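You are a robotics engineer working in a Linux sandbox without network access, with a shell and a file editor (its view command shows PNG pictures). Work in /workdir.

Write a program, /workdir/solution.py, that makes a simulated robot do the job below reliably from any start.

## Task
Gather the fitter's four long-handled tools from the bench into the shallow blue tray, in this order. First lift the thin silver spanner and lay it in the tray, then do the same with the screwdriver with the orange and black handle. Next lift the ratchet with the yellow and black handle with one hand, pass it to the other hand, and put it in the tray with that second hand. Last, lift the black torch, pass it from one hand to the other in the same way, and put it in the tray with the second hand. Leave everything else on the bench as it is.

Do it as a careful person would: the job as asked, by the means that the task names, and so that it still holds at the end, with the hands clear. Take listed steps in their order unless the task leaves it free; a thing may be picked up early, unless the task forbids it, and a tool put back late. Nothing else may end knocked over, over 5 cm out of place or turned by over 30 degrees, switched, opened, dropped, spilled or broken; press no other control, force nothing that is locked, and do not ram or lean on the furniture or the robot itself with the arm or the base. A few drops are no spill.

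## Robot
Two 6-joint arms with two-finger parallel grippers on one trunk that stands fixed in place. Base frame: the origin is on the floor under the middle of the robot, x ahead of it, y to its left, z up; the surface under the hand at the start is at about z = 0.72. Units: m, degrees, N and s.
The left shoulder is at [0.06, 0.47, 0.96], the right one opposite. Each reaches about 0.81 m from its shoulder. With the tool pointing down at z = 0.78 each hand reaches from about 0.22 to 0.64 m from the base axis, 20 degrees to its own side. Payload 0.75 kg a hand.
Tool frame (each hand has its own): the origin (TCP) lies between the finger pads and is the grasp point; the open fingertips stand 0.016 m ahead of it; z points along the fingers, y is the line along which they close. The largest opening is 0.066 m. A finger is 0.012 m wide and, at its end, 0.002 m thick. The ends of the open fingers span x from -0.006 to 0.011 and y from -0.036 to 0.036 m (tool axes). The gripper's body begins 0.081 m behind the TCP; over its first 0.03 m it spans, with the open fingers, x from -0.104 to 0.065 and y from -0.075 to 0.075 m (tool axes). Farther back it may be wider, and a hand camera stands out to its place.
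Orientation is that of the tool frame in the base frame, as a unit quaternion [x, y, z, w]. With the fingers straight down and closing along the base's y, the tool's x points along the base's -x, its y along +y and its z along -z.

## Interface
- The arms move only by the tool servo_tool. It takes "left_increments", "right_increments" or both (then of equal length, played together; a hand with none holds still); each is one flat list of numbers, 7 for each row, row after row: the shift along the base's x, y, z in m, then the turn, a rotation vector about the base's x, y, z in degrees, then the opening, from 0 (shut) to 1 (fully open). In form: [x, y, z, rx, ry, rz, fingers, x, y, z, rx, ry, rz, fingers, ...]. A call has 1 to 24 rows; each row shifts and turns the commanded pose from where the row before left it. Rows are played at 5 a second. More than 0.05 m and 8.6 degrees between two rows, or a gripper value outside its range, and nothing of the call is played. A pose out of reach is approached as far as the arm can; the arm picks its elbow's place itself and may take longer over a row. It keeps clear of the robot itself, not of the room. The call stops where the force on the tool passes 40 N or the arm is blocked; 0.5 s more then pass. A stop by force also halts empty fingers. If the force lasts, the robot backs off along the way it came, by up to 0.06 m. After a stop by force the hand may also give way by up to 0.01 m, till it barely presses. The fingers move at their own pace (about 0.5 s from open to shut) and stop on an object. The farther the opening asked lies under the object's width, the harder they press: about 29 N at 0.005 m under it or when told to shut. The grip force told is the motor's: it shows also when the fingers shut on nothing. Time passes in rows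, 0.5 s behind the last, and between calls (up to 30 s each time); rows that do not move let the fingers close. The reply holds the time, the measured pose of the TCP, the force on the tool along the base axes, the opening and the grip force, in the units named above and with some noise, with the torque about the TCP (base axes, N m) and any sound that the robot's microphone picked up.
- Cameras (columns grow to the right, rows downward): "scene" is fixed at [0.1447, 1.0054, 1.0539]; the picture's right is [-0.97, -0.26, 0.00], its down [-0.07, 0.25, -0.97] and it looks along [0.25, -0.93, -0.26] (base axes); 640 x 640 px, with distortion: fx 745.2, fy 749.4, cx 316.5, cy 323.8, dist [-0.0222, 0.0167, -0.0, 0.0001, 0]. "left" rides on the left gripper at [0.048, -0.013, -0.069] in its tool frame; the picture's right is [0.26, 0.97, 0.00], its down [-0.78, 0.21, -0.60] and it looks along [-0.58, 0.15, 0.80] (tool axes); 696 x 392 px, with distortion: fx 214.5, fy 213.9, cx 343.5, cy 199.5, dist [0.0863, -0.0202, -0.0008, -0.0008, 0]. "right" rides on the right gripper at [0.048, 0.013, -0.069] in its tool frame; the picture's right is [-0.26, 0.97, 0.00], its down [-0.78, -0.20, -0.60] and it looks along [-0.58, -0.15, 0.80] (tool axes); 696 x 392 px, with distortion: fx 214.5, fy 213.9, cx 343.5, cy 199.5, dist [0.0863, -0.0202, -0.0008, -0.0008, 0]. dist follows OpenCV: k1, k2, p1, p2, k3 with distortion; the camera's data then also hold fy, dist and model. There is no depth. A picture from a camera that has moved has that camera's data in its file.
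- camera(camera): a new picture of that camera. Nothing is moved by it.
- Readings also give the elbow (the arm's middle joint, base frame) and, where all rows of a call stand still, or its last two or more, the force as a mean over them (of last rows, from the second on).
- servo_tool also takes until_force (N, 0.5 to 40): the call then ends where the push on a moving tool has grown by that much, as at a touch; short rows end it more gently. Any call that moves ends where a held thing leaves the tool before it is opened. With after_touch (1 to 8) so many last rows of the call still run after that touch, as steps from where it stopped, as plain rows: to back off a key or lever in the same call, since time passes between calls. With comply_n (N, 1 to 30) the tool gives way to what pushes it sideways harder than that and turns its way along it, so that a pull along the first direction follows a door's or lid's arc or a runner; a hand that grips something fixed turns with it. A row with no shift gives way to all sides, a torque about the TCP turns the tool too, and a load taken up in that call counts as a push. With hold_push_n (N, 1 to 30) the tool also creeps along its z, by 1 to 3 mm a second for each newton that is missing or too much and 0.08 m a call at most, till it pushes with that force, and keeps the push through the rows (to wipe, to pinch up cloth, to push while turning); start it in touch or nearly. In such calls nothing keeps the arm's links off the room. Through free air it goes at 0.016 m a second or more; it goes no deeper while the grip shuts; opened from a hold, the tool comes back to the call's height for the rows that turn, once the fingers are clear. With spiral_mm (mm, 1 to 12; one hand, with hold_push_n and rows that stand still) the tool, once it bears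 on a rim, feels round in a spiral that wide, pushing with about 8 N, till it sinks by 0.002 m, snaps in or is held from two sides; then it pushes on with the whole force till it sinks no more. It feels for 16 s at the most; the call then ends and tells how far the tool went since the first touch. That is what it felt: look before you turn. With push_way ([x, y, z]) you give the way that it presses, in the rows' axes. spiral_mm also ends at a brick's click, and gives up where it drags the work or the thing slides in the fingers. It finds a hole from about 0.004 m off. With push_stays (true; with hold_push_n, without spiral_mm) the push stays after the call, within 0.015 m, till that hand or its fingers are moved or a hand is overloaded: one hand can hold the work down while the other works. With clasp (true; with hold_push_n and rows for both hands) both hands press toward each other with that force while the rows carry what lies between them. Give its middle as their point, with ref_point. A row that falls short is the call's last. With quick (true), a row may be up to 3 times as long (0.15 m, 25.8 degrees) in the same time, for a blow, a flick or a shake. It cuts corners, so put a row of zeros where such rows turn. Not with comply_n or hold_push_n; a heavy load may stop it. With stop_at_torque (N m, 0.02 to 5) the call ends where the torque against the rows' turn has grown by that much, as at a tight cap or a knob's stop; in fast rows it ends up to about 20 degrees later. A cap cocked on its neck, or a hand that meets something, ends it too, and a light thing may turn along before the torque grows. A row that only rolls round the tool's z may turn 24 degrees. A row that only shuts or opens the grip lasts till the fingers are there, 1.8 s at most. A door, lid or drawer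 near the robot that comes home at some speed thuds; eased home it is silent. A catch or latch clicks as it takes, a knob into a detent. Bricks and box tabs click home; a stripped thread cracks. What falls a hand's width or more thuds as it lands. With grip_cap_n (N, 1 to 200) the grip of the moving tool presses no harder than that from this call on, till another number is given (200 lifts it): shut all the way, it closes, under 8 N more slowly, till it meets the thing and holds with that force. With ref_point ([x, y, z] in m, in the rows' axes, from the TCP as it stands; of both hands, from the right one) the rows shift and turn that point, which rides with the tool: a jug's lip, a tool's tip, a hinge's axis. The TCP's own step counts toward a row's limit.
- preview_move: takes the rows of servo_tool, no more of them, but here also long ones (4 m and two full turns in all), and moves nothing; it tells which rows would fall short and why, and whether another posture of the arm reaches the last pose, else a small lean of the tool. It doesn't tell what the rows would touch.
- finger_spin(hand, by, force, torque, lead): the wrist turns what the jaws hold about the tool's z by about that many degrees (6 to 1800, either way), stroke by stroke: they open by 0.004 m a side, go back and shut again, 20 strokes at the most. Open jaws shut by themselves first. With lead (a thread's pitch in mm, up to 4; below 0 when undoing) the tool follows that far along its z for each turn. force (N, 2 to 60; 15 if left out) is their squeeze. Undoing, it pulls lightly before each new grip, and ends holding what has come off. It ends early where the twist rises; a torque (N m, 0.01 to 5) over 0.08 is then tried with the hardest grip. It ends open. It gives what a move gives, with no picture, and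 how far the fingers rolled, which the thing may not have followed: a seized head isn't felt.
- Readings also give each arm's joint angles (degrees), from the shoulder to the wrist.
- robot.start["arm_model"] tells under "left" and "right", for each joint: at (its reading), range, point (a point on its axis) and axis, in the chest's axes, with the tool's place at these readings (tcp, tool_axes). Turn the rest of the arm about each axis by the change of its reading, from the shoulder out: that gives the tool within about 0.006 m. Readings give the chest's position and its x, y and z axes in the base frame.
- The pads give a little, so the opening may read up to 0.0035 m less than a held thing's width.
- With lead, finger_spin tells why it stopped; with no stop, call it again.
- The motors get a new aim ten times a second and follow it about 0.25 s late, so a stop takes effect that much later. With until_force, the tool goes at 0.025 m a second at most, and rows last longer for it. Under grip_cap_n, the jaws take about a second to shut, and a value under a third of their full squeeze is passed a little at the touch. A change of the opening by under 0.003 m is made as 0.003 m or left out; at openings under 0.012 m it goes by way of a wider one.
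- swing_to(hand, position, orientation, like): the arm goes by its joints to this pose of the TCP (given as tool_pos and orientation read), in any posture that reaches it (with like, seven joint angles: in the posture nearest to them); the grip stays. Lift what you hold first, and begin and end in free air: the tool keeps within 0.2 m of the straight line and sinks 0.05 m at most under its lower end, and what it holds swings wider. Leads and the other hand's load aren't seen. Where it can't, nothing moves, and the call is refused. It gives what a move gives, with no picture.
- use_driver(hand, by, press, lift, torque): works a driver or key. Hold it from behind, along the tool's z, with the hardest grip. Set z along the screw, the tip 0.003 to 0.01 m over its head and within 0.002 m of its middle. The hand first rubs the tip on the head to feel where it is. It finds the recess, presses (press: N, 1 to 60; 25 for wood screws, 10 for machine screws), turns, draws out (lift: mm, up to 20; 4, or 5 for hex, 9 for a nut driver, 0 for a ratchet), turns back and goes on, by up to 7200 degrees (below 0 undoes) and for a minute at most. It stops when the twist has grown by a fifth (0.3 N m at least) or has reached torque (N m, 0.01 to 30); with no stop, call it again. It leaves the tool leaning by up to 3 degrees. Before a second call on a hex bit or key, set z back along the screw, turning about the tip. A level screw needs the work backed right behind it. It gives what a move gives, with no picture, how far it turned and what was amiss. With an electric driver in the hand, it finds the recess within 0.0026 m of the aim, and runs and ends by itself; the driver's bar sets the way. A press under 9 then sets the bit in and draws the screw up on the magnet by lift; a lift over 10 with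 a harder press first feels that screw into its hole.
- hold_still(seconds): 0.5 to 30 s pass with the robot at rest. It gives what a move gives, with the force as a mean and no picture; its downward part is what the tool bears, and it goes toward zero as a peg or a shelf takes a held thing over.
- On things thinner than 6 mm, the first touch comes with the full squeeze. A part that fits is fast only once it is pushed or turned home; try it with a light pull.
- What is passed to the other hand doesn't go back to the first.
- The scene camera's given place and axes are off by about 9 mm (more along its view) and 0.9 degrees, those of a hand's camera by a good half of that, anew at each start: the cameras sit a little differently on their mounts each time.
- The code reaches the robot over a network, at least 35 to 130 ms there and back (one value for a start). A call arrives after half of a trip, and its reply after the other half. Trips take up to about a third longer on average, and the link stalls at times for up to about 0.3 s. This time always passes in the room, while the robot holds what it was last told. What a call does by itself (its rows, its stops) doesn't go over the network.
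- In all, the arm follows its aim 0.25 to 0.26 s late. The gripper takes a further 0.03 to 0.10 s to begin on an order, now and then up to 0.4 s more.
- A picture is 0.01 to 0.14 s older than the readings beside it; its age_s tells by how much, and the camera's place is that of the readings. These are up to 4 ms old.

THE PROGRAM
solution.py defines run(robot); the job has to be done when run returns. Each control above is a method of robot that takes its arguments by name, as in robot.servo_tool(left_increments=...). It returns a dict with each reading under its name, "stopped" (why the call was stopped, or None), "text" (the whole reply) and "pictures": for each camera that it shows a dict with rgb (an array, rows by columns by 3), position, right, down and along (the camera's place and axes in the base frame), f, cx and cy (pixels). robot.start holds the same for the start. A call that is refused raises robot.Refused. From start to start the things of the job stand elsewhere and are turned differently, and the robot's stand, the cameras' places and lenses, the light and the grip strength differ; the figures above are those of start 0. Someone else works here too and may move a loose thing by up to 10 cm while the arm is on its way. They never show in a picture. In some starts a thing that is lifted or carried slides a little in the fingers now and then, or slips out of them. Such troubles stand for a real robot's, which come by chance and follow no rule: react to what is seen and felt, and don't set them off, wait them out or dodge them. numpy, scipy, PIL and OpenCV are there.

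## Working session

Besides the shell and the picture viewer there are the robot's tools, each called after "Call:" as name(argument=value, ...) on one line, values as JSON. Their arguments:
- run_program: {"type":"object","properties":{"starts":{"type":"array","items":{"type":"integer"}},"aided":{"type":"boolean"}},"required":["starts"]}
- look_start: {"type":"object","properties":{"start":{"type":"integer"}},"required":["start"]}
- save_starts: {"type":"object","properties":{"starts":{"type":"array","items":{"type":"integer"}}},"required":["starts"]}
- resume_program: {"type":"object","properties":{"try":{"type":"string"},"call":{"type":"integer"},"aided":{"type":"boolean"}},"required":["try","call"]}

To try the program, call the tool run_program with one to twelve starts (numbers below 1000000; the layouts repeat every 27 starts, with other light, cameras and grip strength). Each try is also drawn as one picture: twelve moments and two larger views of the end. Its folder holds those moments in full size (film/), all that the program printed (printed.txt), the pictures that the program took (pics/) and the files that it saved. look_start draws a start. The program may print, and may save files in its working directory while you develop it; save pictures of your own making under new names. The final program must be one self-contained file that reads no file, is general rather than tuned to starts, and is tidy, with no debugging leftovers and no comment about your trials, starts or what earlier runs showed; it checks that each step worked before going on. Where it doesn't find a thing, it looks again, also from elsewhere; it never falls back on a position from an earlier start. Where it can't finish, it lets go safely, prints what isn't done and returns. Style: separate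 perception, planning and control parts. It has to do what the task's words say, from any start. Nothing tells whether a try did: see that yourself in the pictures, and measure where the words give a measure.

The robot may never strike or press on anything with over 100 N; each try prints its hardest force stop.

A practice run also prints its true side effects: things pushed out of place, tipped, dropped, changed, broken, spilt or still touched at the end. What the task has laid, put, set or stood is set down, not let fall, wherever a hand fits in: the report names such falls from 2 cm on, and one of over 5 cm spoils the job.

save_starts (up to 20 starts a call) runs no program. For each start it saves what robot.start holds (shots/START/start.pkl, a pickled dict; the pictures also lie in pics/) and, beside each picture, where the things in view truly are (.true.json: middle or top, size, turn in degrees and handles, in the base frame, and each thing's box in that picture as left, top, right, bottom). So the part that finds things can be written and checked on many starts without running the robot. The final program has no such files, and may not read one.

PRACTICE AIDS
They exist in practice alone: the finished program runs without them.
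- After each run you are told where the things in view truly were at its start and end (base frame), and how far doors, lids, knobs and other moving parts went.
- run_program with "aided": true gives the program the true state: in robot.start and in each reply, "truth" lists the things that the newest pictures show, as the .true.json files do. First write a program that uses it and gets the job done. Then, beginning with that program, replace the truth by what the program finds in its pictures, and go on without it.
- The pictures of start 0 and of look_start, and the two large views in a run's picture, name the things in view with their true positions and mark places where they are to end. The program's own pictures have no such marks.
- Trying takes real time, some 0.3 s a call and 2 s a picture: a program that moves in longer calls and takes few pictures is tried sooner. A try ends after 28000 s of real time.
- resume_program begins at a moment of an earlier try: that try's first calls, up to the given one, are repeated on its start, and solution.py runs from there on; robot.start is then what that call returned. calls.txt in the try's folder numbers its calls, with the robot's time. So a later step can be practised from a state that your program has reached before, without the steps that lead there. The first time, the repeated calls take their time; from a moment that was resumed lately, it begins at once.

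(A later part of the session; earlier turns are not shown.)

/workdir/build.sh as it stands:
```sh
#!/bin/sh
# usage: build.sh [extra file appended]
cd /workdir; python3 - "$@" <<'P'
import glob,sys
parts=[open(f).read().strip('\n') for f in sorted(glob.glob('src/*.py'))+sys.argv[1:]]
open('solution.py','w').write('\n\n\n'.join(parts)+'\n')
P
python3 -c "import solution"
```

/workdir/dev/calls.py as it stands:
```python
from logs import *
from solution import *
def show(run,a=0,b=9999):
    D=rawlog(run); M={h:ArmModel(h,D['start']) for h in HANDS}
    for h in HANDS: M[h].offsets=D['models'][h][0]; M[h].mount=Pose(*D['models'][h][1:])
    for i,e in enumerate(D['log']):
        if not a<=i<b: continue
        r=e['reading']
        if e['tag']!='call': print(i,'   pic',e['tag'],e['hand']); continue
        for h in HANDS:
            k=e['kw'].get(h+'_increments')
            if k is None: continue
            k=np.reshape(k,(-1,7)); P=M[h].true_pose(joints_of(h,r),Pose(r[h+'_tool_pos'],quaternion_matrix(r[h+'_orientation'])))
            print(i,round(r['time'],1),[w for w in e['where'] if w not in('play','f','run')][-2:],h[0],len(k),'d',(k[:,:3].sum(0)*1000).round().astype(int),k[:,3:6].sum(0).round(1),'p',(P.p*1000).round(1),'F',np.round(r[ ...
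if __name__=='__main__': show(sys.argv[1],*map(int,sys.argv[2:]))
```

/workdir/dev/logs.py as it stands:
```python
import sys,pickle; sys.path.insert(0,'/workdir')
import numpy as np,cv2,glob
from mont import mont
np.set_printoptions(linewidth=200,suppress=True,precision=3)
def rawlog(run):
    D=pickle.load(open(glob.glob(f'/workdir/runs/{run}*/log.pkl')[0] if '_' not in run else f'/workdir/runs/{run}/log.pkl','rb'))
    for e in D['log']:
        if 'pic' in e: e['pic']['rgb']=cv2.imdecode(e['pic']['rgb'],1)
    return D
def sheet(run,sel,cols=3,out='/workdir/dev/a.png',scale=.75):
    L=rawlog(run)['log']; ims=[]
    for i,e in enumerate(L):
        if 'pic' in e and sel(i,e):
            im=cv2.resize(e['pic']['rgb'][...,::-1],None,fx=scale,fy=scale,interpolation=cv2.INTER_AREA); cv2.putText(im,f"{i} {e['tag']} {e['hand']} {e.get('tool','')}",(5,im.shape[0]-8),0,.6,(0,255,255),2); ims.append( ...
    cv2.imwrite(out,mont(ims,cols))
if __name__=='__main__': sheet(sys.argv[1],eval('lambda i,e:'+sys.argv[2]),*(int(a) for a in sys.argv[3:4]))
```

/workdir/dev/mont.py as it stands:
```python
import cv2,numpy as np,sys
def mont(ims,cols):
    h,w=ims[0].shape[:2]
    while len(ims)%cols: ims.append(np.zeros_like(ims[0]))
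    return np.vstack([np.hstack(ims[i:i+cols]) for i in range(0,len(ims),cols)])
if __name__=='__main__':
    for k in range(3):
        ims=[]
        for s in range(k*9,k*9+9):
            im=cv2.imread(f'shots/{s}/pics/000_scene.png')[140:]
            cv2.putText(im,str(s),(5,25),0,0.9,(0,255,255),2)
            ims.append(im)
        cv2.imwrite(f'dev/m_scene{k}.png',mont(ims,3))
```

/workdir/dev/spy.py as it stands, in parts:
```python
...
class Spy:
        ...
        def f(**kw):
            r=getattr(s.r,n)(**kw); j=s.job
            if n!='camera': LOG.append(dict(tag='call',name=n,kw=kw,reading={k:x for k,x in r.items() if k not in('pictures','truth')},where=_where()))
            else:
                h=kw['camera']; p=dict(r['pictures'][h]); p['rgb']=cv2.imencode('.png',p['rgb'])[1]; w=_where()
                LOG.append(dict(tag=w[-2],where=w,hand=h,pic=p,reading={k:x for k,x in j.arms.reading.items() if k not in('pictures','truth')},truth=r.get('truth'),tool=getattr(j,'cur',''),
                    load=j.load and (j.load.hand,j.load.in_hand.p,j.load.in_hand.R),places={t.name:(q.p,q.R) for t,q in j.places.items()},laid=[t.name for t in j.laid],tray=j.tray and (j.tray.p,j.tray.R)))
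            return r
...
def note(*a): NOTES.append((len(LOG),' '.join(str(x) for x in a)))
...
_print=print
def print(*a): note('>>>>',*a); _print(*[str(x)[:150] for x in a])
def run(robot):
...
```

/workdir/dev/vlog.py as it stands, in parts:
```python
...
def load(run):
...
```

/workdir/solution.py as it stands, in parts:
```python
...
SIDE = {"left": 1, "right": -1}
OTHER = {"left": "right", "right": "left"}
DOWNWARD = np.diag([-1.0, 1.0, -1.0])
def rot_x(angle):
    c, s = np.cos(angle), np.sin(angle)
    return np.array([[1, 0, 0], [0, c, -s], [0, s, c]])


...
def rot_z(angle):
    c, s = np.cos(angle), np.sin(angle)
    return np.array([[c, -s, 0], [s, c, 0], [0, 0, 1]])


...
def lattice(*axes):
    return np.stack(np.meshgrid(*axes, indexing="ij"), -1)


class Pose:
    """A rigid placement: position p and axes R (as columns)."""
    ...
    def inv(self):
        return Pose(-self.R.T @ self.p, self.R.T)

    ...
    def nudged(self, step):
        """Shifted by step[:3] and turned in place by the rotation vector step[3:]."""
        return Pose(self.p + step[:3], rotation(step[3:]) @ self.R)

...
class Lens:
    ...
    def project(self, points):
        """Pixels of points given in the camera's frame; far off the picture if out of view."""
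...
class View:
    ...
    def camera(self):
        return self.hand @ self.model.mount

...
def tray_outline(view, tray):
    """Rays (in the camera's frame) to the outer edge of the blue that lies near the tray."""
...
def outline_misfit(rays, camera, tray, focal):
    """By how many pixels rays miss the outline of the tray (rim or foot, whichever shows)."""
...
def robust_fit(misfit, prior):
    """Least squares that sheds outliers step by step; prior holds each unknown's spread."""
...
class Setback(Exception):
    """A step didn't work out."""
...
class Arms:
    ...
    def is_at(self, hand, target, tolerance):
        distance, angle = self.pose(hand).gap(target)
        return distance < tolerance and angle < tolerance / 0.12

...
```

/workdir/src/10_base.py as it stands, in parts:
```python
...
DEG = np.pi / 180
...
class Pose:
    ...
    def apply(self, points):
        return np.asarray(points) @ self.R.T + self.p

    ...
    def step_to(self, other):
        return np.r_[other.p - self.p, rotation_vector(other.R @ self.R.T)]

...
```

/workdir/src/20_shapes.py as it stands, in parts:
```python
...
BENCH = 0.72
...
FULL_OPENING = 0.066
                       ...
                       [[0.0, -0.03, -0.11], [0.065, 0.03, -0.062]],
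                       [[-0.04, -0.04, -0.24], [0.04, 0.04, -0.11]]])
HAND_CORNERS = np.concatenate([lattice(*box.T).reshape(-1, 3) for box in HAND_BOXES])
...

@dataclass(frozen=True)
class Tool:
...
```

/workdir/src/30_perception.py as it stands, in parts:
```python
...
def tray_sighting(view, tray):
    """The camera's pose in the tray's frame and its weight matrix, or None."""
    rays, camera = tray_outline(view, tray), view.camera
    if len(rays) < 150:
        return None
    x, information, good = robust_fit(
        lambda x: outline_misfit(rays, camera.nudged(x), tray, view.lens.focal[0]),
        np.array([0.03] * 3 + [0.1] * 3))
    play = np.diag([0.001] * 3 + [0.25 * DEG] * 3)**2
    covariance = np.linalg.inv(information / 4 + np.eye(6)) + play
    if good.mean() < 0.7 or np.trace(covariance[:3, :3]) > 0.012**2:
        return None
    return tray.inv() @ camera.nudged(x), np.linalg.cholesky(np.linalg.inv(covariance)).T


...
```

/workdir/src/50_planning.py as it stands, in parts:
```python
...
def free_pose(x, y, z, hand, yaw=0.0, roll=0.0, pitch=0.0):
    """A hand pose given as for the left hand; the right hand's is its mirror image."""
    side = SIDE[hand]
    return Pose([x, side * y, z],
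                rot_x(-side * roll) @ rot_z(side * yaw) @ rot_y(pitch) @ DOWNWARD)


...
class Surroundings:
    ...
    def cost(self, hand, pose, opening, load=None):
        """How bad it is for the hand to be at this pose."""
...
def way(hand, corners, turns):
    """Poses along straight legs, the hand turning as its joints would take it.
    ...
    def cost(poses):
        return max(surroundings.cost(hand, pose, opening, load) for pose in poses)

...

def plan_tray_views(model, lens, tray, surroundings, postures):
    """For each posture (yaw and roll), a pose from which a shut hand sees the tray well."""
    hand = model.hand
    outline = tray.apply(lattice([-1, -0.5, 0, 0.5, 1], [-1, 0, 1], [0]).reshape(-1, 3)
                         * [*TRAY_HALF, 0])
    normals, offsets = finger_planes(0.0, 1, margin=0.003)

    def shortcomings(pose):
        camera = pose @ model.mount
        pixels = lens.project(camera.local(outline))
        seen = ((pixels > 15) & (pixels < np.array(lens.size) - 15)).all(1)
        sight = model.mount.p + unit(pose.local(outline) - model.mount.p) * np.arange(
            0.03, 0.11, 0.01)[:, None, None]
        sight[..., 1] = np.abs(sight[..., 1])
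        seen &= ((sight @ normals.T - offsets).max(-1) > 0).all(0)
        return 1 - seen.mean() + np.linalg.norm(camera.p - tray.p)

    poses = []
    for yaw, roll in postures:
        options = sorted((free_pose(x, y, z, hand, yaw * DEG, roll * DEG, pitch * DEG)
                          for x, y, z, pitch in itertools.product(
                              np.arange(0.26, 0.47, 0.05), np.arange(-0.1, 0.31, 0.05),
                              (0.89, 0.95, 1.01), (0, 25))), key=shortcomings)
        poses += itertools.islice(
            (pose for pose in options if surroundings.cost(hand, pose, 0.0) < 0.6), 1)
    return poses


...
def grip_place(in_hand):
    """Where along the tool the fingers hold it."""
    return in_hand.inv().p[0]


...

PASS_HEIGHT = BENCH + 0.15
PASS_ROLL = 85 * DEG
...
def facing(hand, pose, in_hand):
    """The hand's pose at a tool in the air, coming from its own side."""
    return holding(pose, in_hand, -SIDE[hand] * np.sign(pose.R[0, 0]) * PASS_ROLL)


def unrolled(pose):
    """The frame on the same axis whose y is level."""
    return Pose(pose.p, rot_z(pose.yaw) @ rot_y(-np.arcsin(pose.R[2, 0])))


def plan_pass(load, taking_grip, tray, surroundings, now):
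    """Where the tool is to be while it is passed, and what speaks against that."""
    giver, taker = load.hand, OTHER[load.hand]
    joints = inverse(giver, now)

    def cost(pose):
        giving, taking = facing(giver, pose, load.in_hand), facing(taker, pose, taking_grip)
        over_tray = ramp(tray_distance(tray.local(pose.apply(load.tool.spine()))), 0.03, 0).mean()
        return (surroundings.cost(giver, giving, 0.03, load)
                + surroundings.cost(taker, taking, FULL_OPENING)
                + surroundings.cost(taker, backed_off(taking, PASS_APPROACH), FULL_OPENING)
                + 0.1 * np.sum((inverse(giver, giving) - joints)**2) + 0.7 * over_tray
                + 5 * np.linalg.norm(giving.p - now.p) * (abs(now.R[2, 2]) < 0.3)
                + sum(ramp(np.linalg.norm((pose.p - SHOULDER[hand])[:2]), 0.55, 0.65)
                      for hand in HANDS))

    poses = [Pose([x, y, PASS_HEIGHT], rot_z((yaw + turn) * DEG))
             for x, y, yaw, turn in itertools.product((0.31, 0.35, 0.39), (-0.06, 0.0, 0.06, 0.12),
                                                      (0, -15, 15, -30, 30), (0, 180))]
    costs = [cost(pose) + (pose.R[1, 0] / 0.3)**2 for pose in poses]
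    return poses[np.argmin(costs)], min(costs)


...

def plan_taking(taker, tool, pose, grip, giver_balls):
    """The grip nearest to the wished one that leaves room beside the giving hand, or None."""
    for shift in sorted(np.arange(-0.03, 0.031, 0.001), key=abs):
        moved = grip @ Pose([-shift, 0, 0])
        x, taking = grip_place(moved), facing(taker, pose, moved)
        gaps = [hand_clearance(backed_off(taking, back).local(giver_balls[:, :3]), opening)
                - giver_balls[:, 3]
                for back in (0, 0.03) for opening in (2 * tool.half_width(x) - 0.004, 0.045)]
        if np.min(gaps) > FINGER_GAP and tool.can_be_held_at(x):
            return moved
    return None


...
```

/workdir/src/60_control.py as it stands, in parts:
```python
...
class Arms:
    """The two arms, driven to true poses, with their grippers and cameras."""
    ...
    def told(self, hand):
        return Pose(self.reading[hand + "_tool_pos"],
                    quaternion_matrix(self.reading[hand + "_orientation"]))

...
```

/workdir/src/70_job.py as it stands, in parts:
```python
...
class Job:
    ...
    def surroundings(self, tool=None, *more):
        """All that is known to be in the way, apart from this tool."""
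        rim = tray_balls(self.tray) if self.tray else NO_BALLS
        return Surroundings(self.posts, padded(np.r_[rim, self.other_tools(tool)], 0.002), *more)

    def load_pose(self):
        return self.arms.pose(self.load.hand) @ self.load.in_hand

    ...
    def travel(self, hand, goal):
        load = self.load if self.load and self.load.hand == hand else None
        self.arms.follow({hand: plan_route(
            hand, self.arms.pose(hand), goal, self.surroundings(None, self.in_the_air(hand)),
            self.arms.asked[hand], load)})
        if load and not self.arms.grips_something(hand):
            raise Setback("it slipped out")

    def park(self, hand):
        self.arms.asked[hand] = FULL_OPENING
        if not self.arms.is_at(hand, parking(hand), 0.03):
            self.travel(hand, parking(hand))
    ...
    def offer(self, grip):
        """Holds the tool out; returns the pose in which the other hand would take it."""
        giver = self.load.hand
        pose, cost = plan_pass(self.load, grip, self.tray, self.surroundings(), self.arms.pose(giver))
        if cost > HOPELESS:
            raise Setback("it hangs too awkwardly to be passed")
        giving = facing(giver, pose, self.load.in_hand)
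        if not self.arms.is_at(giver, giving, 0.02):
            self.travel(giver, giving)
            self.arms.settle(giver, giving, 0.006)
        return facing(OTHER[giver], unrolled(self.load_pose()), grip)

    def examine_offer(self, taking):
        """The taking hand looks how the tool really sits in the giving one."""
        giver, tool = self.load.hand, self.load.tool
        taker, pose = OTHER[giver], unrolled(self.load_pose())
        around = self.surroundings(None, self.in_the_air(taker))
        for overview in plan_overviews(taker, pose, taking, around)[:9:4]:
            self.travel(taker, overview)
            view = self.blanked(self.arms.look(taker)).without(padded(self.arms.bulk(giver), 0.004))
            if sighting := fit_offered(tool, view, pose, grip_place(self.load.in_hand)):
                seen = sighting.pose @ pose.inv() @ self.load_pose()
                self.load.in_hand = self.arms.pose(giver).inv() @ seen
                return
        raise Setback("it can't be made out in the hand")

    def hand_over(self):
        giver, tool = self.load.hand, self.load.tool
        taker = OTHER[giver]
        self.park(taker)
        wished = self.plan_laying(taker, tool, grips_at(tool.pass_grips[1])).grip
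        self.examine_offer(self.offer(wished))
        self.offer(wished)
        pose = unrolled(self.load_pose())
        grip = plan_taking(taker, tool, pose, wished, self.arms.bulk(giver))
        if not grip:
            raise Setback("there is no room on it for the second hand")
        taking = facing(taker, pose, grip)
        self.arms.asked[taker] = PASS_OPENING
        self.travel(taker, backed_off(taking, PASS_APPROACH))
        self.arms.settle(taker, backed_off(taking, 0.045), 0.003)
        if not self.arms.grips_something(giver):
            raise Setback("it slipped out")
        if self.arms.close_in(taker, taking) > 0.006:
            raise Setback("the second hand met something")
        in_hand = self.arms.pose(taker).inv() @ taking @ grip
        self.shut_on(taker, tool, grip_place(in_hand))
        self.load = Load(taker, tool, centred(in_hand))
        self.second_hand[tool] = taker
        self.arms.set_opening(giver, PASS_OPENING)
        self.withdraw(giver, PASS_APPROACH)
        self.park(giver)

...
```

View /workdir/dev/a.png

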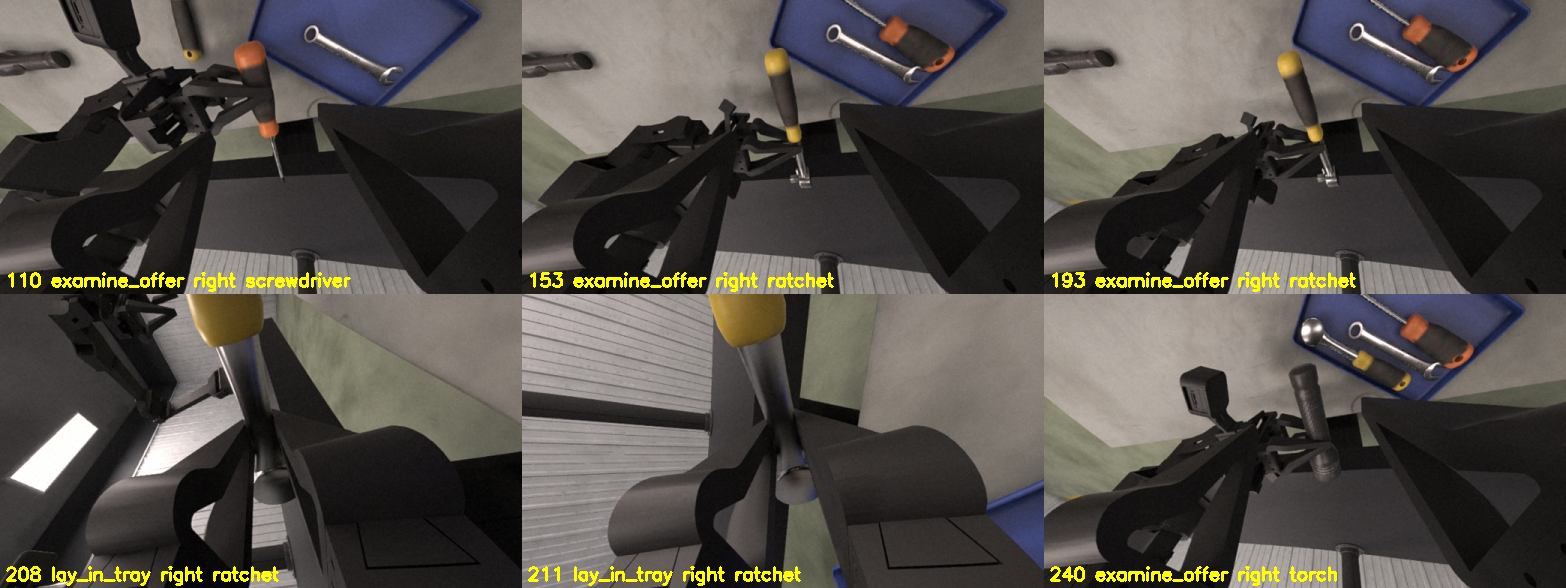

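```bash
cd /workdir/dev; sed -i "s/'o',r\[h+'_opening'\],/'o',r[h+'_opening'],'q',(joints_of(h,r)\/DEG).round().astype(int),/" calls.py; python3 calls.py 011_start0 151 158 | cut -c1-220;  python3 calls.py 011_start0 194 222 | cut -c1-220; python3 - <<'P'
from logs import *
D=rawlog('011_start0')
for i in (156,207): print(D['log'][i]['reading']['text'][:900])
print([ (j['range']) for j in D['start']['arm_model']['right']['joints']] if 'joints' in D['start']['arm_model']['right'] else D['start']['arm_model']['right'].keys())
P
```

```text
151 272.4 ['travel', 'follow'] r 24 d [ 67 273 -24] [  0.7  -3.  116.6] p [ 340.3 -133.9  985. ] F [ -9 -11  -4] o 0.066 q [ 50  12  89   1  73 -84] 
152 275.1 ['travel', 'follow'] r 11 d [ 27 113 -10] [ 0.3 -3.9 47.9] p [369.6 -21.8 974.2] F [-12 -18  -6] o 0.066 q [  54   35   55    3   83 -127] 
153    pic examine_offer right
154 280.9 ['travel', 'follow'] r 24 d [-57 -26 -50] [ -34.6   80.8 -102.2] p [317.6 -44.3 932. ] F [4 3 3] o 0.056 q [ 41  42  69  51  94 -25] 
155 286.3 ['travel', 'follow'] r 24 d [-62 -22 -38] [-66.6 111.  -70.2] p [269.  -69.2 882.1] F [  8   5 -11] o 0.056 q [ 39  37 120 103  81  68] 
156 287.6 ['travel', 'follow'] r 9 d [-18  -5 -12] [-12.7  42.4 -21.2] p [262.7 -72.2 876.4] F [  7   4 -12] o 0.056 q [ 41  35 127 113  79  80] 
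157 288.4 ['hand_over', 'settle'] r 4 d [-9 26 -4] [ -6.9  24.2 -13.4] p [262.6 -72.2 876.5] F [  7   4 -13] o 0.056 q [ 41  35 127 113  79  80] 
194 351.0 ['travel', 'follow'] r 24 d [-54 -27 -51] [ -33.7   76.3 -105.2] p [321.8 -44.5 932.8] F [3 4 3] o 0.056 q [ 42  42  67  48  94 -23] 
195 356.4 ['travel', 'follow'] r 24 d [-59 -24 -40] [-67. 107. -74.] p [275.1 -70.9 881.1] F [  8   4 -11] o 0.056 q [ 38  37 117  97  80  72] 
196 358.7 ['travel', 'follow'] r 9 d [-17  -6 -12] [-14.4  42.2 -20.8] p [259.9 -78.6 868.2] F [  6   4 -13] o 0.056 q [ 43  34 132 120  76 103] 
197 359.6 ['hand_over', 'settle'] r 2 d [-1 28  3] [ 0.1 -0.8  0.1] p [257.5 -53.5 871.8] F [-2 -4 -4] o 0.056 q [ 46  34 129 123  74 104] 
198 360.4 ['hand_over', 'settle'] r 1 d [2 3 0] [ 0.2 -0.3  0.1] p [259.6 -50.5 873. ] F [-3 -4 -4] o 0.056 q [ 46  34 128 123  73 105] 
199 361.3 ['hand_over', 'close_in'] r 2 d [-4 30 -4] [ 0.3 -0.3 -0. ] p [257.8 -20.  878. ] F [-4 -8  6] o 0.056 q [ 50  35 124 126  71 105] 
200 362.6 ['hand_over', 'close_in'] r 3 d [ -3  14 -10] [-0.9  1.1 -0.1] p [254.7  -5.6 867.8] F [-4 -6  6] o 0.056 q [ 52  37 121 128  70 106] 
201 364.1 ['shut_on', 'set_opening'] r 3 d [0 0 0] [0. 0. 0.] p [254.7  -5.5 865.3] F [-4 -6  4] o 0.0116 q [ 53  38 121 129  69 106] 
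202 366.3 ['hand_over', 'set_opening'] l 3 d [0 0 0] [0. 0. 0.] p [288.9   7.8 866.5] F [ 1  0 -1] o 0.0558 q [ -50   38  119 -134   69 -107] 
203 368.2 ['withdraw', 'follow'] l 7 d [ 1 75  6] [-0.1  0.2 -0. ] p [288.3  80.9 866.5] F [  6  -9 -13] o 0.0558 q [ -41   34  130 -126   76 -104] 
204 373.6 ['travel', 'follow'] l 24 d [ -4 219  86] [ -11.2 -113.6  -74.3] p [274.6 292.1 962.5] F [ 3 -1 -6] o 0.0658 q [-15   2 118 -35  88 -31] 
205 376.8 ['travel', 'follow'] l 13 d [ -2 107  48] [ 19.4 -41.8 -39.3] p [ 273.5  398.1 1011.2] F [12 -3  5] o 0.0658 q [-21 -24 123   3  83  -4] 
206 377.9 ['travel', 'follow'] r 24 d [101 -22 -16] [  35.2 -106.7   95.7] p [257.3  -6.4 862.4] F [-6 -6  4] o 0.0116 q [ 50  39 117 120  70 103] 
207 378.7 ['travel', 'follow'] r 13 d [47 -6  1] [  0.7 -44.   52.9] p [257.9  -6.  862.3] F [-7 -7  6] o 0.0116 q [ 50  39 117 119  70 103] 
208    pic lay_in_tray right
209 379.6 ['travel', 'follow'] r 24 d [104 -21 -49] [  30.3 -103.5  100.2] p [258.   -5.9 862.3] F [-6 -6  7] o 0.0116 q [ 50  39 117 119  70 103] 
210 382.4 ['travel', 'follow'] r 11 d [ 40  -5 -14] [  0.  -34.6  48. ] p [289.7  -8.4 851.7] F [-10 -10   2] o 0.0116 q [ 44  52  73  61  86 108] 
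211    pic lay_in_tray right
212 387.9 ['travel', 'follow'] r 24 d [ 95 -19 -44] [ 29.4 -76.2 109.2] p [370.  -34.7 778. ] F [16 20 -4] o 0.0116 q [54 54 58  2 74 10] 
213 389.1 ['travel', 'follow'] r 3 d [ 7 -1 -3] [-0.7 -4.7 11.1] p [376.5 -36.9 773.1] F [16 21 -3] o 0.0116 q [55 53 61 -3 70  1] 
214 389.8 ['lower', 'settle'] r 1 d [ 4  6 12] [ 3.  -2.6 -0.9] p [382.1 -31.2 785.6] F [15 20 -2] o 0.0116 q [55 51 63 -4 67  2] 
215 390.8 ['lower', 'close_in'] r 2 d [ -1   0 -33] [ 0.4  0.4 -0.2] p [384.4 -25.3 778. ] F [3 3 2] o 0.0116 q [55 51 65 -4 62  3] 
216 392.8 ['lower', 'close_in'] r 7 d [ -3  -6 -39] [-2.2  1.5  0. ] p [380.3 -30.8 744.4] F [-12 -17   9] o 0.0116 q [55 54 64 -3 61  2] 
217 393.6 ['lower', 'close_in'] r 1 d [ 1 -1 -5] [-0.4  0.1  0.2] p [381.  -30.2 741.2] F [-13 -16  12] o 0.0116 q [55 55 64 -3 62  3] 
218 394.4 ['lower', 'close_in'] r 1 d [ 0 -1 -2] [-0.2 -0.   0.3] p [381.1 -30.1 741.1] F [-3 -2 14] o 0.0116 q [55 55 64 -3 62  3] 
219 395.5 ['lower', 'set_opening'] r 3 d [0 0 0] [0. 0. 0.] p [382.1 -30.8 738. ] F [-12 -15   9] o 0.0196 q [55 56 63 -4 62  2] 
220 397.0 ['withdraw', 'follow'] r 5 d [ 0  0 50] [-0.1 -0.1 -0.3] p [376.2 -37.6 760.6] F [ 6  9 -8] o 0.0196 q [55 53 63 -4 67  2] 
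221 398.8 ['travel', 'follow'] r 6 d [-64 -80  88] [ 2.5 -1.4  0.1] p [ 316.  -112.2  859. ] F [10 12 -4] o 0.0656 q [56 24 96 -4 59  3] 
time: 287.6
left_tool_pos: [0.2772, 0.0058, 0.8665]
left_orientation: [0.733, -0.088, -0.097, 0.668]
left_force: [-1.5, 1.3, 1.4]
left_moment: [0.04, -0.05, 0.07]
left_opening: 0.0158
left_grip_force: 29.4
left_joint angles: [45.3, 40.7, 0.0, 111.1, 115.0, 71.6, 116.8]
left_elbow: [0.229, 0.299, 1.148]
right_tool_pos: [0.2407, -0.0727, 0.8707]
right_orientation: [0.682, 0.26, 0.058, -0.681]
right_force: [6.8, 3.8, -12.3]
right_moment: [0.3, 0.01, 0.18]
right_opening: 0.056
right_grip_force: 0.1
right_joint angles: [41.2, 35.4, 0.0, 127.1, 113.2, 79.0, 80.3]
right_elbow: [0.2271, -0.3239, 1.1699]
right hand out of reach, approached as far as the arm can: row 4 (row 4: the arm would meet the robot's body; short by 0.002 m and 5.0 degrees)
right joints allow a turn about the tool's z of: [90.0, 0.0]
chest position: [-0.0, -0.0, 0.9601]
chest axes: [[1.0, 0.0, 0.0], [0.0, 1.0, 0.0], [0.0, 0.
time: 378.7
left_tool_pos: [0.2737, 0.4011, 1.0122]
left_orientation: [0.147, 0.989, 0.031, -0.008]
left_force: [11.2, -2.4, 3.7]
left_moment: [-0.03, 0.23, 0.05]
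left_opening: 0.0658
left_grip_force: 0.1
left_joint angles: [20.8, -23.7, 0.0, 122.7, -3.3, 82.8, 4.4]
left_elbow: [-0.0019, 0.4941, 1.259]
right_tool_pos: [0.2356, -0.007, 0.8554]
right_orientation: [0.732, 0.157, -0.046, -0.661]
right_force: [-7.0, -6.8, 5.7]
right_moment: [-0.33, -0.01, -0.22]
right_opening: 0.0116
right_grip_force: 29.0
right_joint angles: [49.8, 39.3, 0.0, 117.0, 118.9, 70.5, 102.6]
right_elbow: [0.2118, -0.2901, 1.1551]
right hand out of reach, approached as far as the arm can: row 1 (row 1: the arm would meet the robot's body; short by 0.004 m and 6.0 degrees)
right joints allow a turn about the tool's z of: [70.0, 0.0]
chest position: [-0.0, -0.0, 0.9601]
chest axes: [[1.0, 0.0, 0.0], [0.0, 1.0, 0.0], 
dict_keys(['at', 'range', 'point', 'axis', 'slides', 'tcp', 'tool_axes'])
```

```bash
cd /workdir; cat > dev/exp_body.py <<'E'
import re,pickle
def run(robot):
    A=Arms(robot); h='right'; now=A.told(h); out=[]
    for yaw,roll in ((0,0),(175,0),(90,0),(-90,0),(0,85),(180,85)):
        for z in ((.74,.80,.87,.95) if roll==0 else (.87,.92)):
            line=[]
            for y in (0,.15,.3,.45):
                if roll and y>.15: continue
                g=free_pose(.40,y,z,h,yaw*DEG,roll*DEG); w=way(h,[now,g],[0,1]); w=[w[int(len(w)*k/4)-1] for k in (1,2,3)]+[g]
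                rows=[]; b=now
                for p in w: rows.append(np.r_[b.step_to(p)/[1,1,1,DEG,DEG,DEG],1]); b=p
                rows+=[np.r_[-.015,0,0,0,0,0,1]]*20
                t=robot.preview_move(right_increments=np.ravel(rows).tolist())['text']
                m=[(int(a),b) for a,b in re.findall(r'row (\d+): ([^;)]*)',t)]
                m=[(a,b) for a,b in m if a>4]
                line.append(f"{.40-.015*(m[0][0]-4):.3f}{'B' if 'body' in m[0][1] else m[0][1][:18]}" if m else 'ok')
                out.append((yaw,roll,z,y,t))
            print(yaw,roll,z,line)
    print(out[5][-1][:700]); pickle.dump(out,open('out.pkl','wb'))
E
./build.sh dev/exp_body.py
```

```text
(no output)
```

Call:
run_program(starts=[0], aided=true)

```text
start 0: the program ran to its end; ended at 3 s after 72 calls; force stops 0; side effects: none; picture: runs/012_start0/film.png
truly, at the start (base frame, m): spanner middle [0.32, -0.409, 0.724], turned 111.0 degrees; work tray top [0.369, -0.113, 0.722], turned 51.0 degrees; cross screwdriver middle [0.466, 0.277, 0.735], turned -156.0 degrees; ratchet middle [0.49, 0.113, 0.736], turned -14.0 degrees; work tray middle [0.369, -0.113, 0.731], turned 51.0 degrees; torch middle [0.464, 0.488, 0.742], turned 80.0 degrees; rubber stamp middle [0.622, 0.34, 0.759], turned -80.0 degrees; cleaner spray bottle trigger middle [0.596, -0.283, 0.9], turned to -0.0 degrees (shut 0.0, open 20.0); metal sleeve middle [0.652, 0.22, 0.755], turned -90.0 degrees; grooved bush middle [0.65, 0.11, 0.756], turned -90.0 degrees; cleaner spray bottle middle [0.612, -0.31, 0.832], turned -60.0 degrees; red-taped reject bush middle [0.63, -0.01, 0.756], turned -90.0 degrees; right bench drawer middle [0.395, -0.207, 0.594], slid to 0.0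 (shut 0.0, open 0.34); left bench drawer middle [0.395, 0.387, 0.594], slid to 0.0 (shut 0.0, open 0.34); marker pen middle [0.705, 0.55, 0.729], turned -96.0 degrees
truly, at the end (base frame, m): spanner middle [0.32, -0.409, 0.724], turned 111.0 degrees; work tray top [0.369, -0.113, 0.722], turned 51.0 degrees; cross screwdriver middle [0.466, 0.277, 0.735], turned -156.0 degrees; ratchet middle [0.49, 0.113, 0.736], turned -14.0 degrees; work tray middle [0.369, -0.113, 0.731], turned 51.0 degrees; torch middle [0.464, 0.488, 0.742], turned 80.0 degrees; rubber stamp middle [0.622, 0.34, 0.759], turned -80.0 degrees; cleaner spray bottle trigger middle [0.596, -0.283, 0.9], turned to -0.0 degrees (shut 0.0, open 20.0); metal sleeve middle [0.652, 0.22, 0.755], turned -90.0 degrees; grooved bush middle [0.65, 0.11, 0.756], turned -90.0 degrees; cleaner spray bottle middle [0.612, -0.31, 0.832], turned -60.0 degrees; red-taped reject bush middle [0.63, -0.01, 0.756], turned -90.0 degrees; right bench drawer middle [0.395, -0.207, 0.594], slid to 0.0 (shut 0.0, open 0.34); left bench drawer middle [0.395, 0.387, 0.594], slid to 0.0 (shut 0.0, open 0.34); marker pen middle [0.705, 0.55, 0.729], turned -96.0 degrees
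truly, parts that move: cleaner spray bottle trigger turns from 0 (shut) to 20 (open) degrees: -0 at the start, -0 to -0 on the way, -0 at the end; right bench drawer slides from 0 (shut) to 340 (open) mm: 0 at the start, 0 to 0 on the way, 0 at the end; left bench drawer slides from 0 (shut) to 340 (open) mm: 0 at the start, 0 to 0 on the way, 0 at the end
0 0 0.74 ['0.235B', '0.235B', '0.235B', '0.235B']
0 0 0.8 ['0.190B', '0.190B', '0.190B', '0.220B']
0 0 0.87 ['ok', 'ok', 'ok', '0.175B']
0 0 0.95 ['ok', 'ok', 'ok', '0.115B']
175 0 0.74 ['0.205B', '0.205B', '0.205B', 'ok']
175 0 0.8 ['0.190B', '0.190B', '0.190B', 'ok']
175 0 0.87 ['ok', 'ok', 'ok', 'ok']
175 0 0.95 ['ok', 'ok', 'ok', 'ok']
90 0 0.74 ['0.250B', '0.250B', '0.250B', '0.250B']
90 0 0.8 ['0.220B', '0.220B', '0.220B', '0.235B']
90 0 0.87 ['ok', 'ok', 'ok', '0.190B']
90 0 0.95 ['ok', 'ok', 'ok', '0.145B']
-90 0 0.74 ['0.235B', '0.235B', '0.235B', '0.235B']
-90 0 0.8 ['0.220B', '0.220B', '0.220B', '0.220B']
-90 0 0.87 ['ok', 'ok', 'ok', '0.190B']
-90 0 0.95 ['ok', 'ok', 'ok', '0.145B']
0 85 0.87 ['0.190B', '0.190B']
0 85 0.92 ['ok', 'ok']
180 85 0.87 ['0.190B', '0.190B']
180 85 0.92 ['ok', 'ok']
right hand would fall short: row 18, 19, 20, 21, 22, 23, 24 (row 18: the arm would meet the robot's body; short by 0.005 m and 0.0 degrees; no clear posture reaches the last pose from here)
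```

```bash
cd /workdir; python3 - <<'P'
s=open('src/20_shapes.py').read()
a=s.index('TRUNK = '); b=s.index('@dataclass')
s=s[:a]+'''TRUNK = np.concatenate(
    [lattice([x], np.arange(-0.6, 0.61, 0.04), [z], [0.05]).reshape(-1, 4)
     for x, z in ((0.145, 0.74), (0.145, 0.8), (0.08, 0.8))]
    + [lattice([0.06], [-0.47, 0.47], [0.86, 0.94, 1.02], [0.095]).reshape(-1, 4)])


'''+s[b:]
s=s.replace("[[-0.04, -0.04, -0.24], [0.04, 0.04, -0.11]]","[[-0.045, -0.045, -0.26], [0.045, 0.045, -0.11]]")
open('src/20_shapes.py','w').write(s)
s=open('src/50_planning.py').read()
s=s.replace("PASS_HEIGHT = BENCH + 0.15","PASS_HEIGHT = BENCH + 0.16")
a=s.index("    poses = [Pose([x, y, PASS_HEIGHT]"); b=s.index("def plan_taking")
s=s[:a]+'''    turn = np.pi * (taking_grip.R[0, 0] > 0)
    middle = Pose([-(grip_place(load.in_hand) + grip_place(taking_grip)) / 2, 0, 0])
    poses = [Pose([x, y, PASS_HEIGHT], rot_z(yaw * DEG + turn)) @ middle
             for x, y, yaw in itertools.product((0.3, 0.33, 0.36, 0.39), (-0.06, 0.0, 0.06, 0.12),
                                                (0, -15, 15, -30, 30))]
    costs = [cost(pose) + (pose.R[1, 0] / 0.3)**2 + 10 * abs(pose.p[0] - 0.35) for pose in poses]
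    return poses[np.argmin(costs)], min(costs)


def plan_overviews(taker, tool_pose, surroundings):
    """Poses from which the taking hand sees an offered tool against the bench, the best first."""
    options = []
    for lean, height, behind in itertools.product((10, 20, 30), (0.11, 0.14), (0.06, 0.085)):
        axes = rot_x(-SIDE[taker] * lean * DEG) @ DOWNWARD
        pose = Pose(tool_pose.p + axes @ [behind, 0, -height], axes)
        options.append((surroundings.cost(taker, pose, FULL_OPENING) + lean / 20 + 20 * height
                        + 5 * behind, pose))
    return [pose for _, pose in sorted(options, key=lambda option: option[0])]


'''+s[b:]
open('src/50_planning.py','w').write(s)
s=open('src/70_job.py').read()
s=s.replace('''"""Holds the tool out; returns the pose in which the other hand would take it."""''','''"""Holds the tool out so that the other hand can take it with this grip."""''')
s=s.replace('''        return facing(OTHER[giver], unrolled(self.load_pose()), grip)
''','')
s=s.replace("def examine_offer(self, taking):","def examine_offer(self):").replace("plan_overviews(taker, pose, taking, around)","plan_overviews(taker, pose, around)")
s=s.replace("        self.examine_offer(self.offer(wished))\n","        self.offer(wished)\n        self.examine_offer()\n")
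s=s.replace('''            raise Setback("it slipped out")

    def park''','''            raise Setback("it slipped out")
        if not self.arms.is_at(hand, goal, 0.035):
            raise Setback("the arm fell short")

    def park''')
open('src/70_job.py','w').write(s)
P
./build.sh dev/spy.py; cd dev; cat > tcal2.py <<'P'
from vlog import *
import solution
ims=[]
for run in sys.argv[1:]:
    D,M,E,tray=load(run); S=[e for e in E if e['tag'] in('survey','tray_views')][:26]; V=[e['view'] for e in S]
    out=[]
    for e in S:
        v=e['view']; rays=tray_outline(v,tray); 
        if len(rays)<150: out.append(f"{e['i']}{e['hand'][0]}:n{len(rays)}"); continue
        x,info,good=robust_fit(lambda x: outline_misfit(rays,v.camera.nudged(x),tray,v.lens.focal[0]),np.array([.03]*3+[.1]*3))
        cov=np.linalg.inv(info/4+np.eye(6))+np.diag([0.001]*3+[0.25*DEG]*3)**2
        m=np.sqrt(x@np.linalg.inv(cov)@x/6)
        out.append(f"{e['i']}{e['hand'][0]}:n{len(rays)} g{good.mean():.2f} s{np.sqrt(np.trace(cov[:3,:3]))*1000:.0f} m{m:.1f}")
        im=v.rgb[...,::-1].copy()
        for p in v.lens.project(rays): cv2.circle(im,(int(p[0]),int(p[1])),1,(0,255,0),-1)
        cv2.putText(im,out[-1],(5,380),0,.9,(0,255,255),2); ims.append(cv2.resize(im,None,fx=.5,fy=.5,interpolation=cv2.INTER_AREA))
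    print(run,' | '.join(out))
    P=D.get('posts')
    if P is not None:
        tops={}
        for x,y,z,r in P: tops[(round(x,2),round(y,2))]=max(z,tops.get((round(x,2),round(y,2)),0))
        print(' '.join(f"{k[0]},{k[1]}:{z-.72:.2f}" for k,z in sorted(tops.items(),key=lambda a:a[0][::-1])))
cv2.imwrite('a.png',mont(ims[:20],4))
P
python3 tcal2.py 011_start0
```

```text
011_start0 -2l:n78 | -1r:n474 g1.00 s6 m1.2 | 0l:n202 g1.00 s73 m1.8 | 1r:n279 g1.00 s18 m0.8 | 2l:n49 | 3r:n169 g1.00 s22 m1.8 | 4l:n0 | 5r:n173 g0.94 s47 m1.5 
0.64,-0.52:0.06 0.66,-0.52:0.06 0.68,-0.52:0.06 0.6,-0.5:0.06 0.62,-0.5:0.07 0.64,-0.5:0.07 0.66,-0.5:0.08 0.68,-0.5:0.08 0.6,-0.48:0.07 0.62,-0.48:0.
```

View /workdir/dev/a.png

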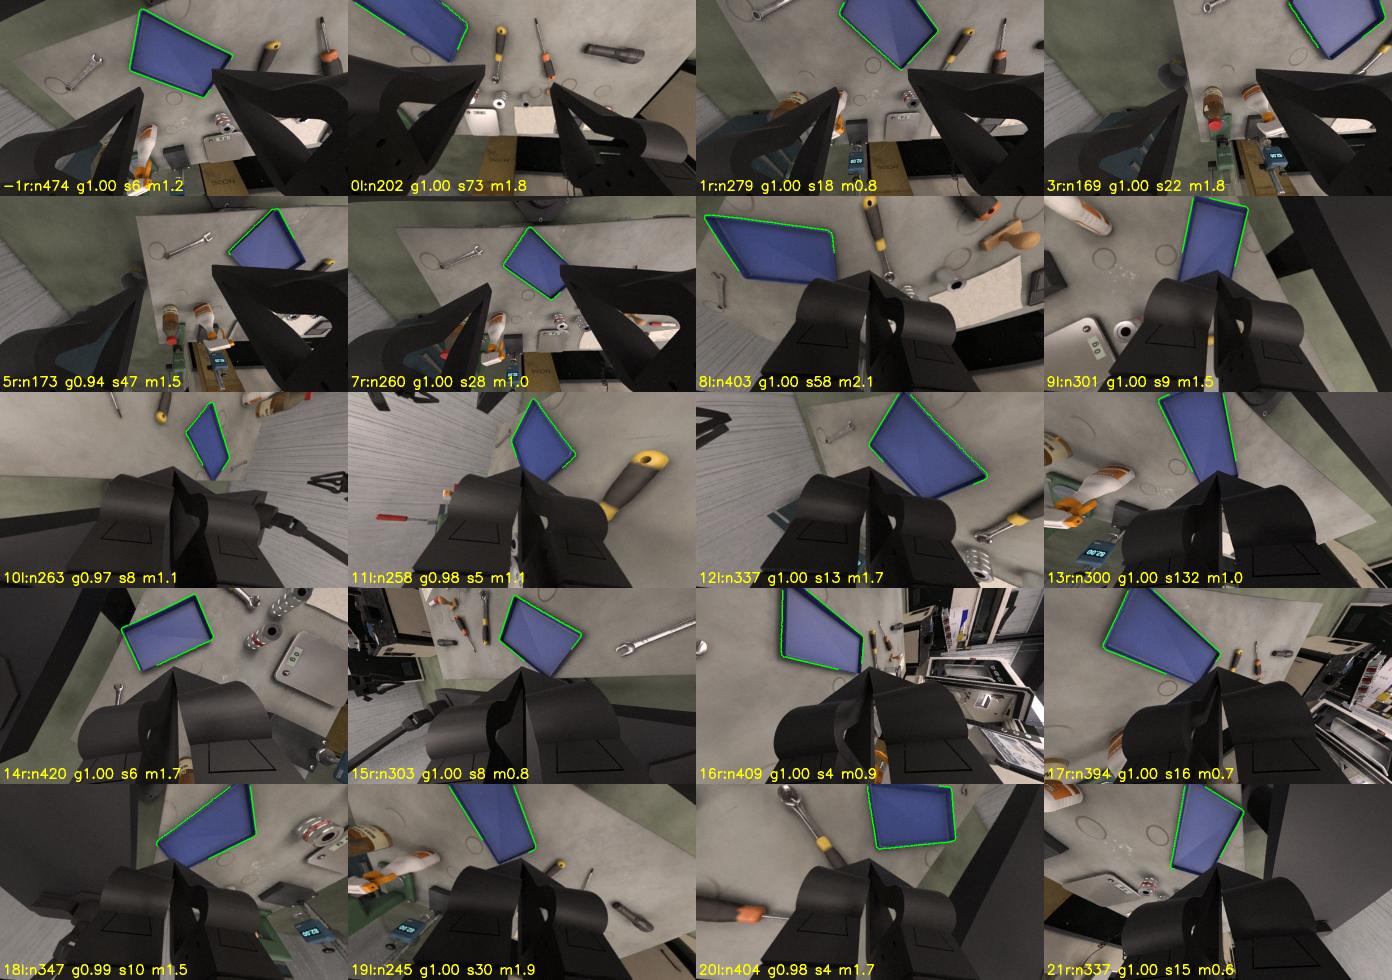

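```bash
cd /workdir; python3 - <<'P'
s=open('src/30_perception.py').read()
s=s.replace('''    play = np.diag([0.001] * 3 + [0.25 * DEG] * 3)**2
    covariance = np.linalg.inv(information / 4 + np.eye(6)) + play
    if good.mean() < 0.7 or np.trace(covariance[:3, :3]) > 0.012**2:
        return None
''','''    if good.mean() < 0.7:
        return None
    play = np.diag([0.001] * 3 + [0.25 * DEG] * 3)**2
    covariance = np.linalg.inv(information / 4 + np.eye(6)) + play
''')
open('src/30_perception.py','w').write(s)
s=open('src/50_planning.py').read()
s=s.replace("return 1 - seen.mean() + np.linalg.norm(camera.p - tray.p)","return 1.5 * (1 - seen.mean()) + np.linalg.norm(camera.p - tray.p)")
open('src/50_planning.py','w').write(s)
s=open('dev/spy.py').read()
s=s.replace("def run(robot):\n","def run(robot):\n    globals()['print']=_say\n").replace("def print(*a): note(","def _say(*a): note(")
open('dev/spy.py','w').write(s)
P
./build.sh dev/spy.py; cd dev; cat > tpost.py <<'P'
from vlog import *
ims=[]
for run in sys.argv[1:]:
    D=rawlog(run); T={}
    for tr in [D['start'].get('truth') or []]+[e.get('truth') or [] for e in D['log'][:60] if 'pic' in e]:
        T.update({t['name']:t for t in tr if 'size' in t and 'centre' in t})
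    im=np.full((250,520,3),40,np.uint8); f=lambda p:(int((p[1]+.7)*400),int((p[0]-.14)*400))
    for b in sorted(D['posts'],key=lambda b:b[2]):
        c=cv2.applyColorMap(np.uint8([[(b[2]-.72)*1100]]),cv2.COLORMAP_JET)[0,0]; cv2.circle(im,f(b),int(b[3]*400),[int(v) for v in c],-1)
    for n,t in T.items():
        if t['centre'][2]>.72:
            P=Pose(t['centre'],rot_z(t['yaw']*DEG)).apply(np.array([[1,1,0],[1,-1,0],[-1,-1,0],[-1,1,0]])*np.array(t['size'])/2)
            cv2.polylines(im,[np.array([f(p) for p in P])],True,(255,255,255),1)
    cv2.putText(im,run,(5,15),0,.5,(0,255,255),1); ims.append(im)
cv2.imwrite('a.png',mont(ims,3))
P
```

```text
(no output)
```

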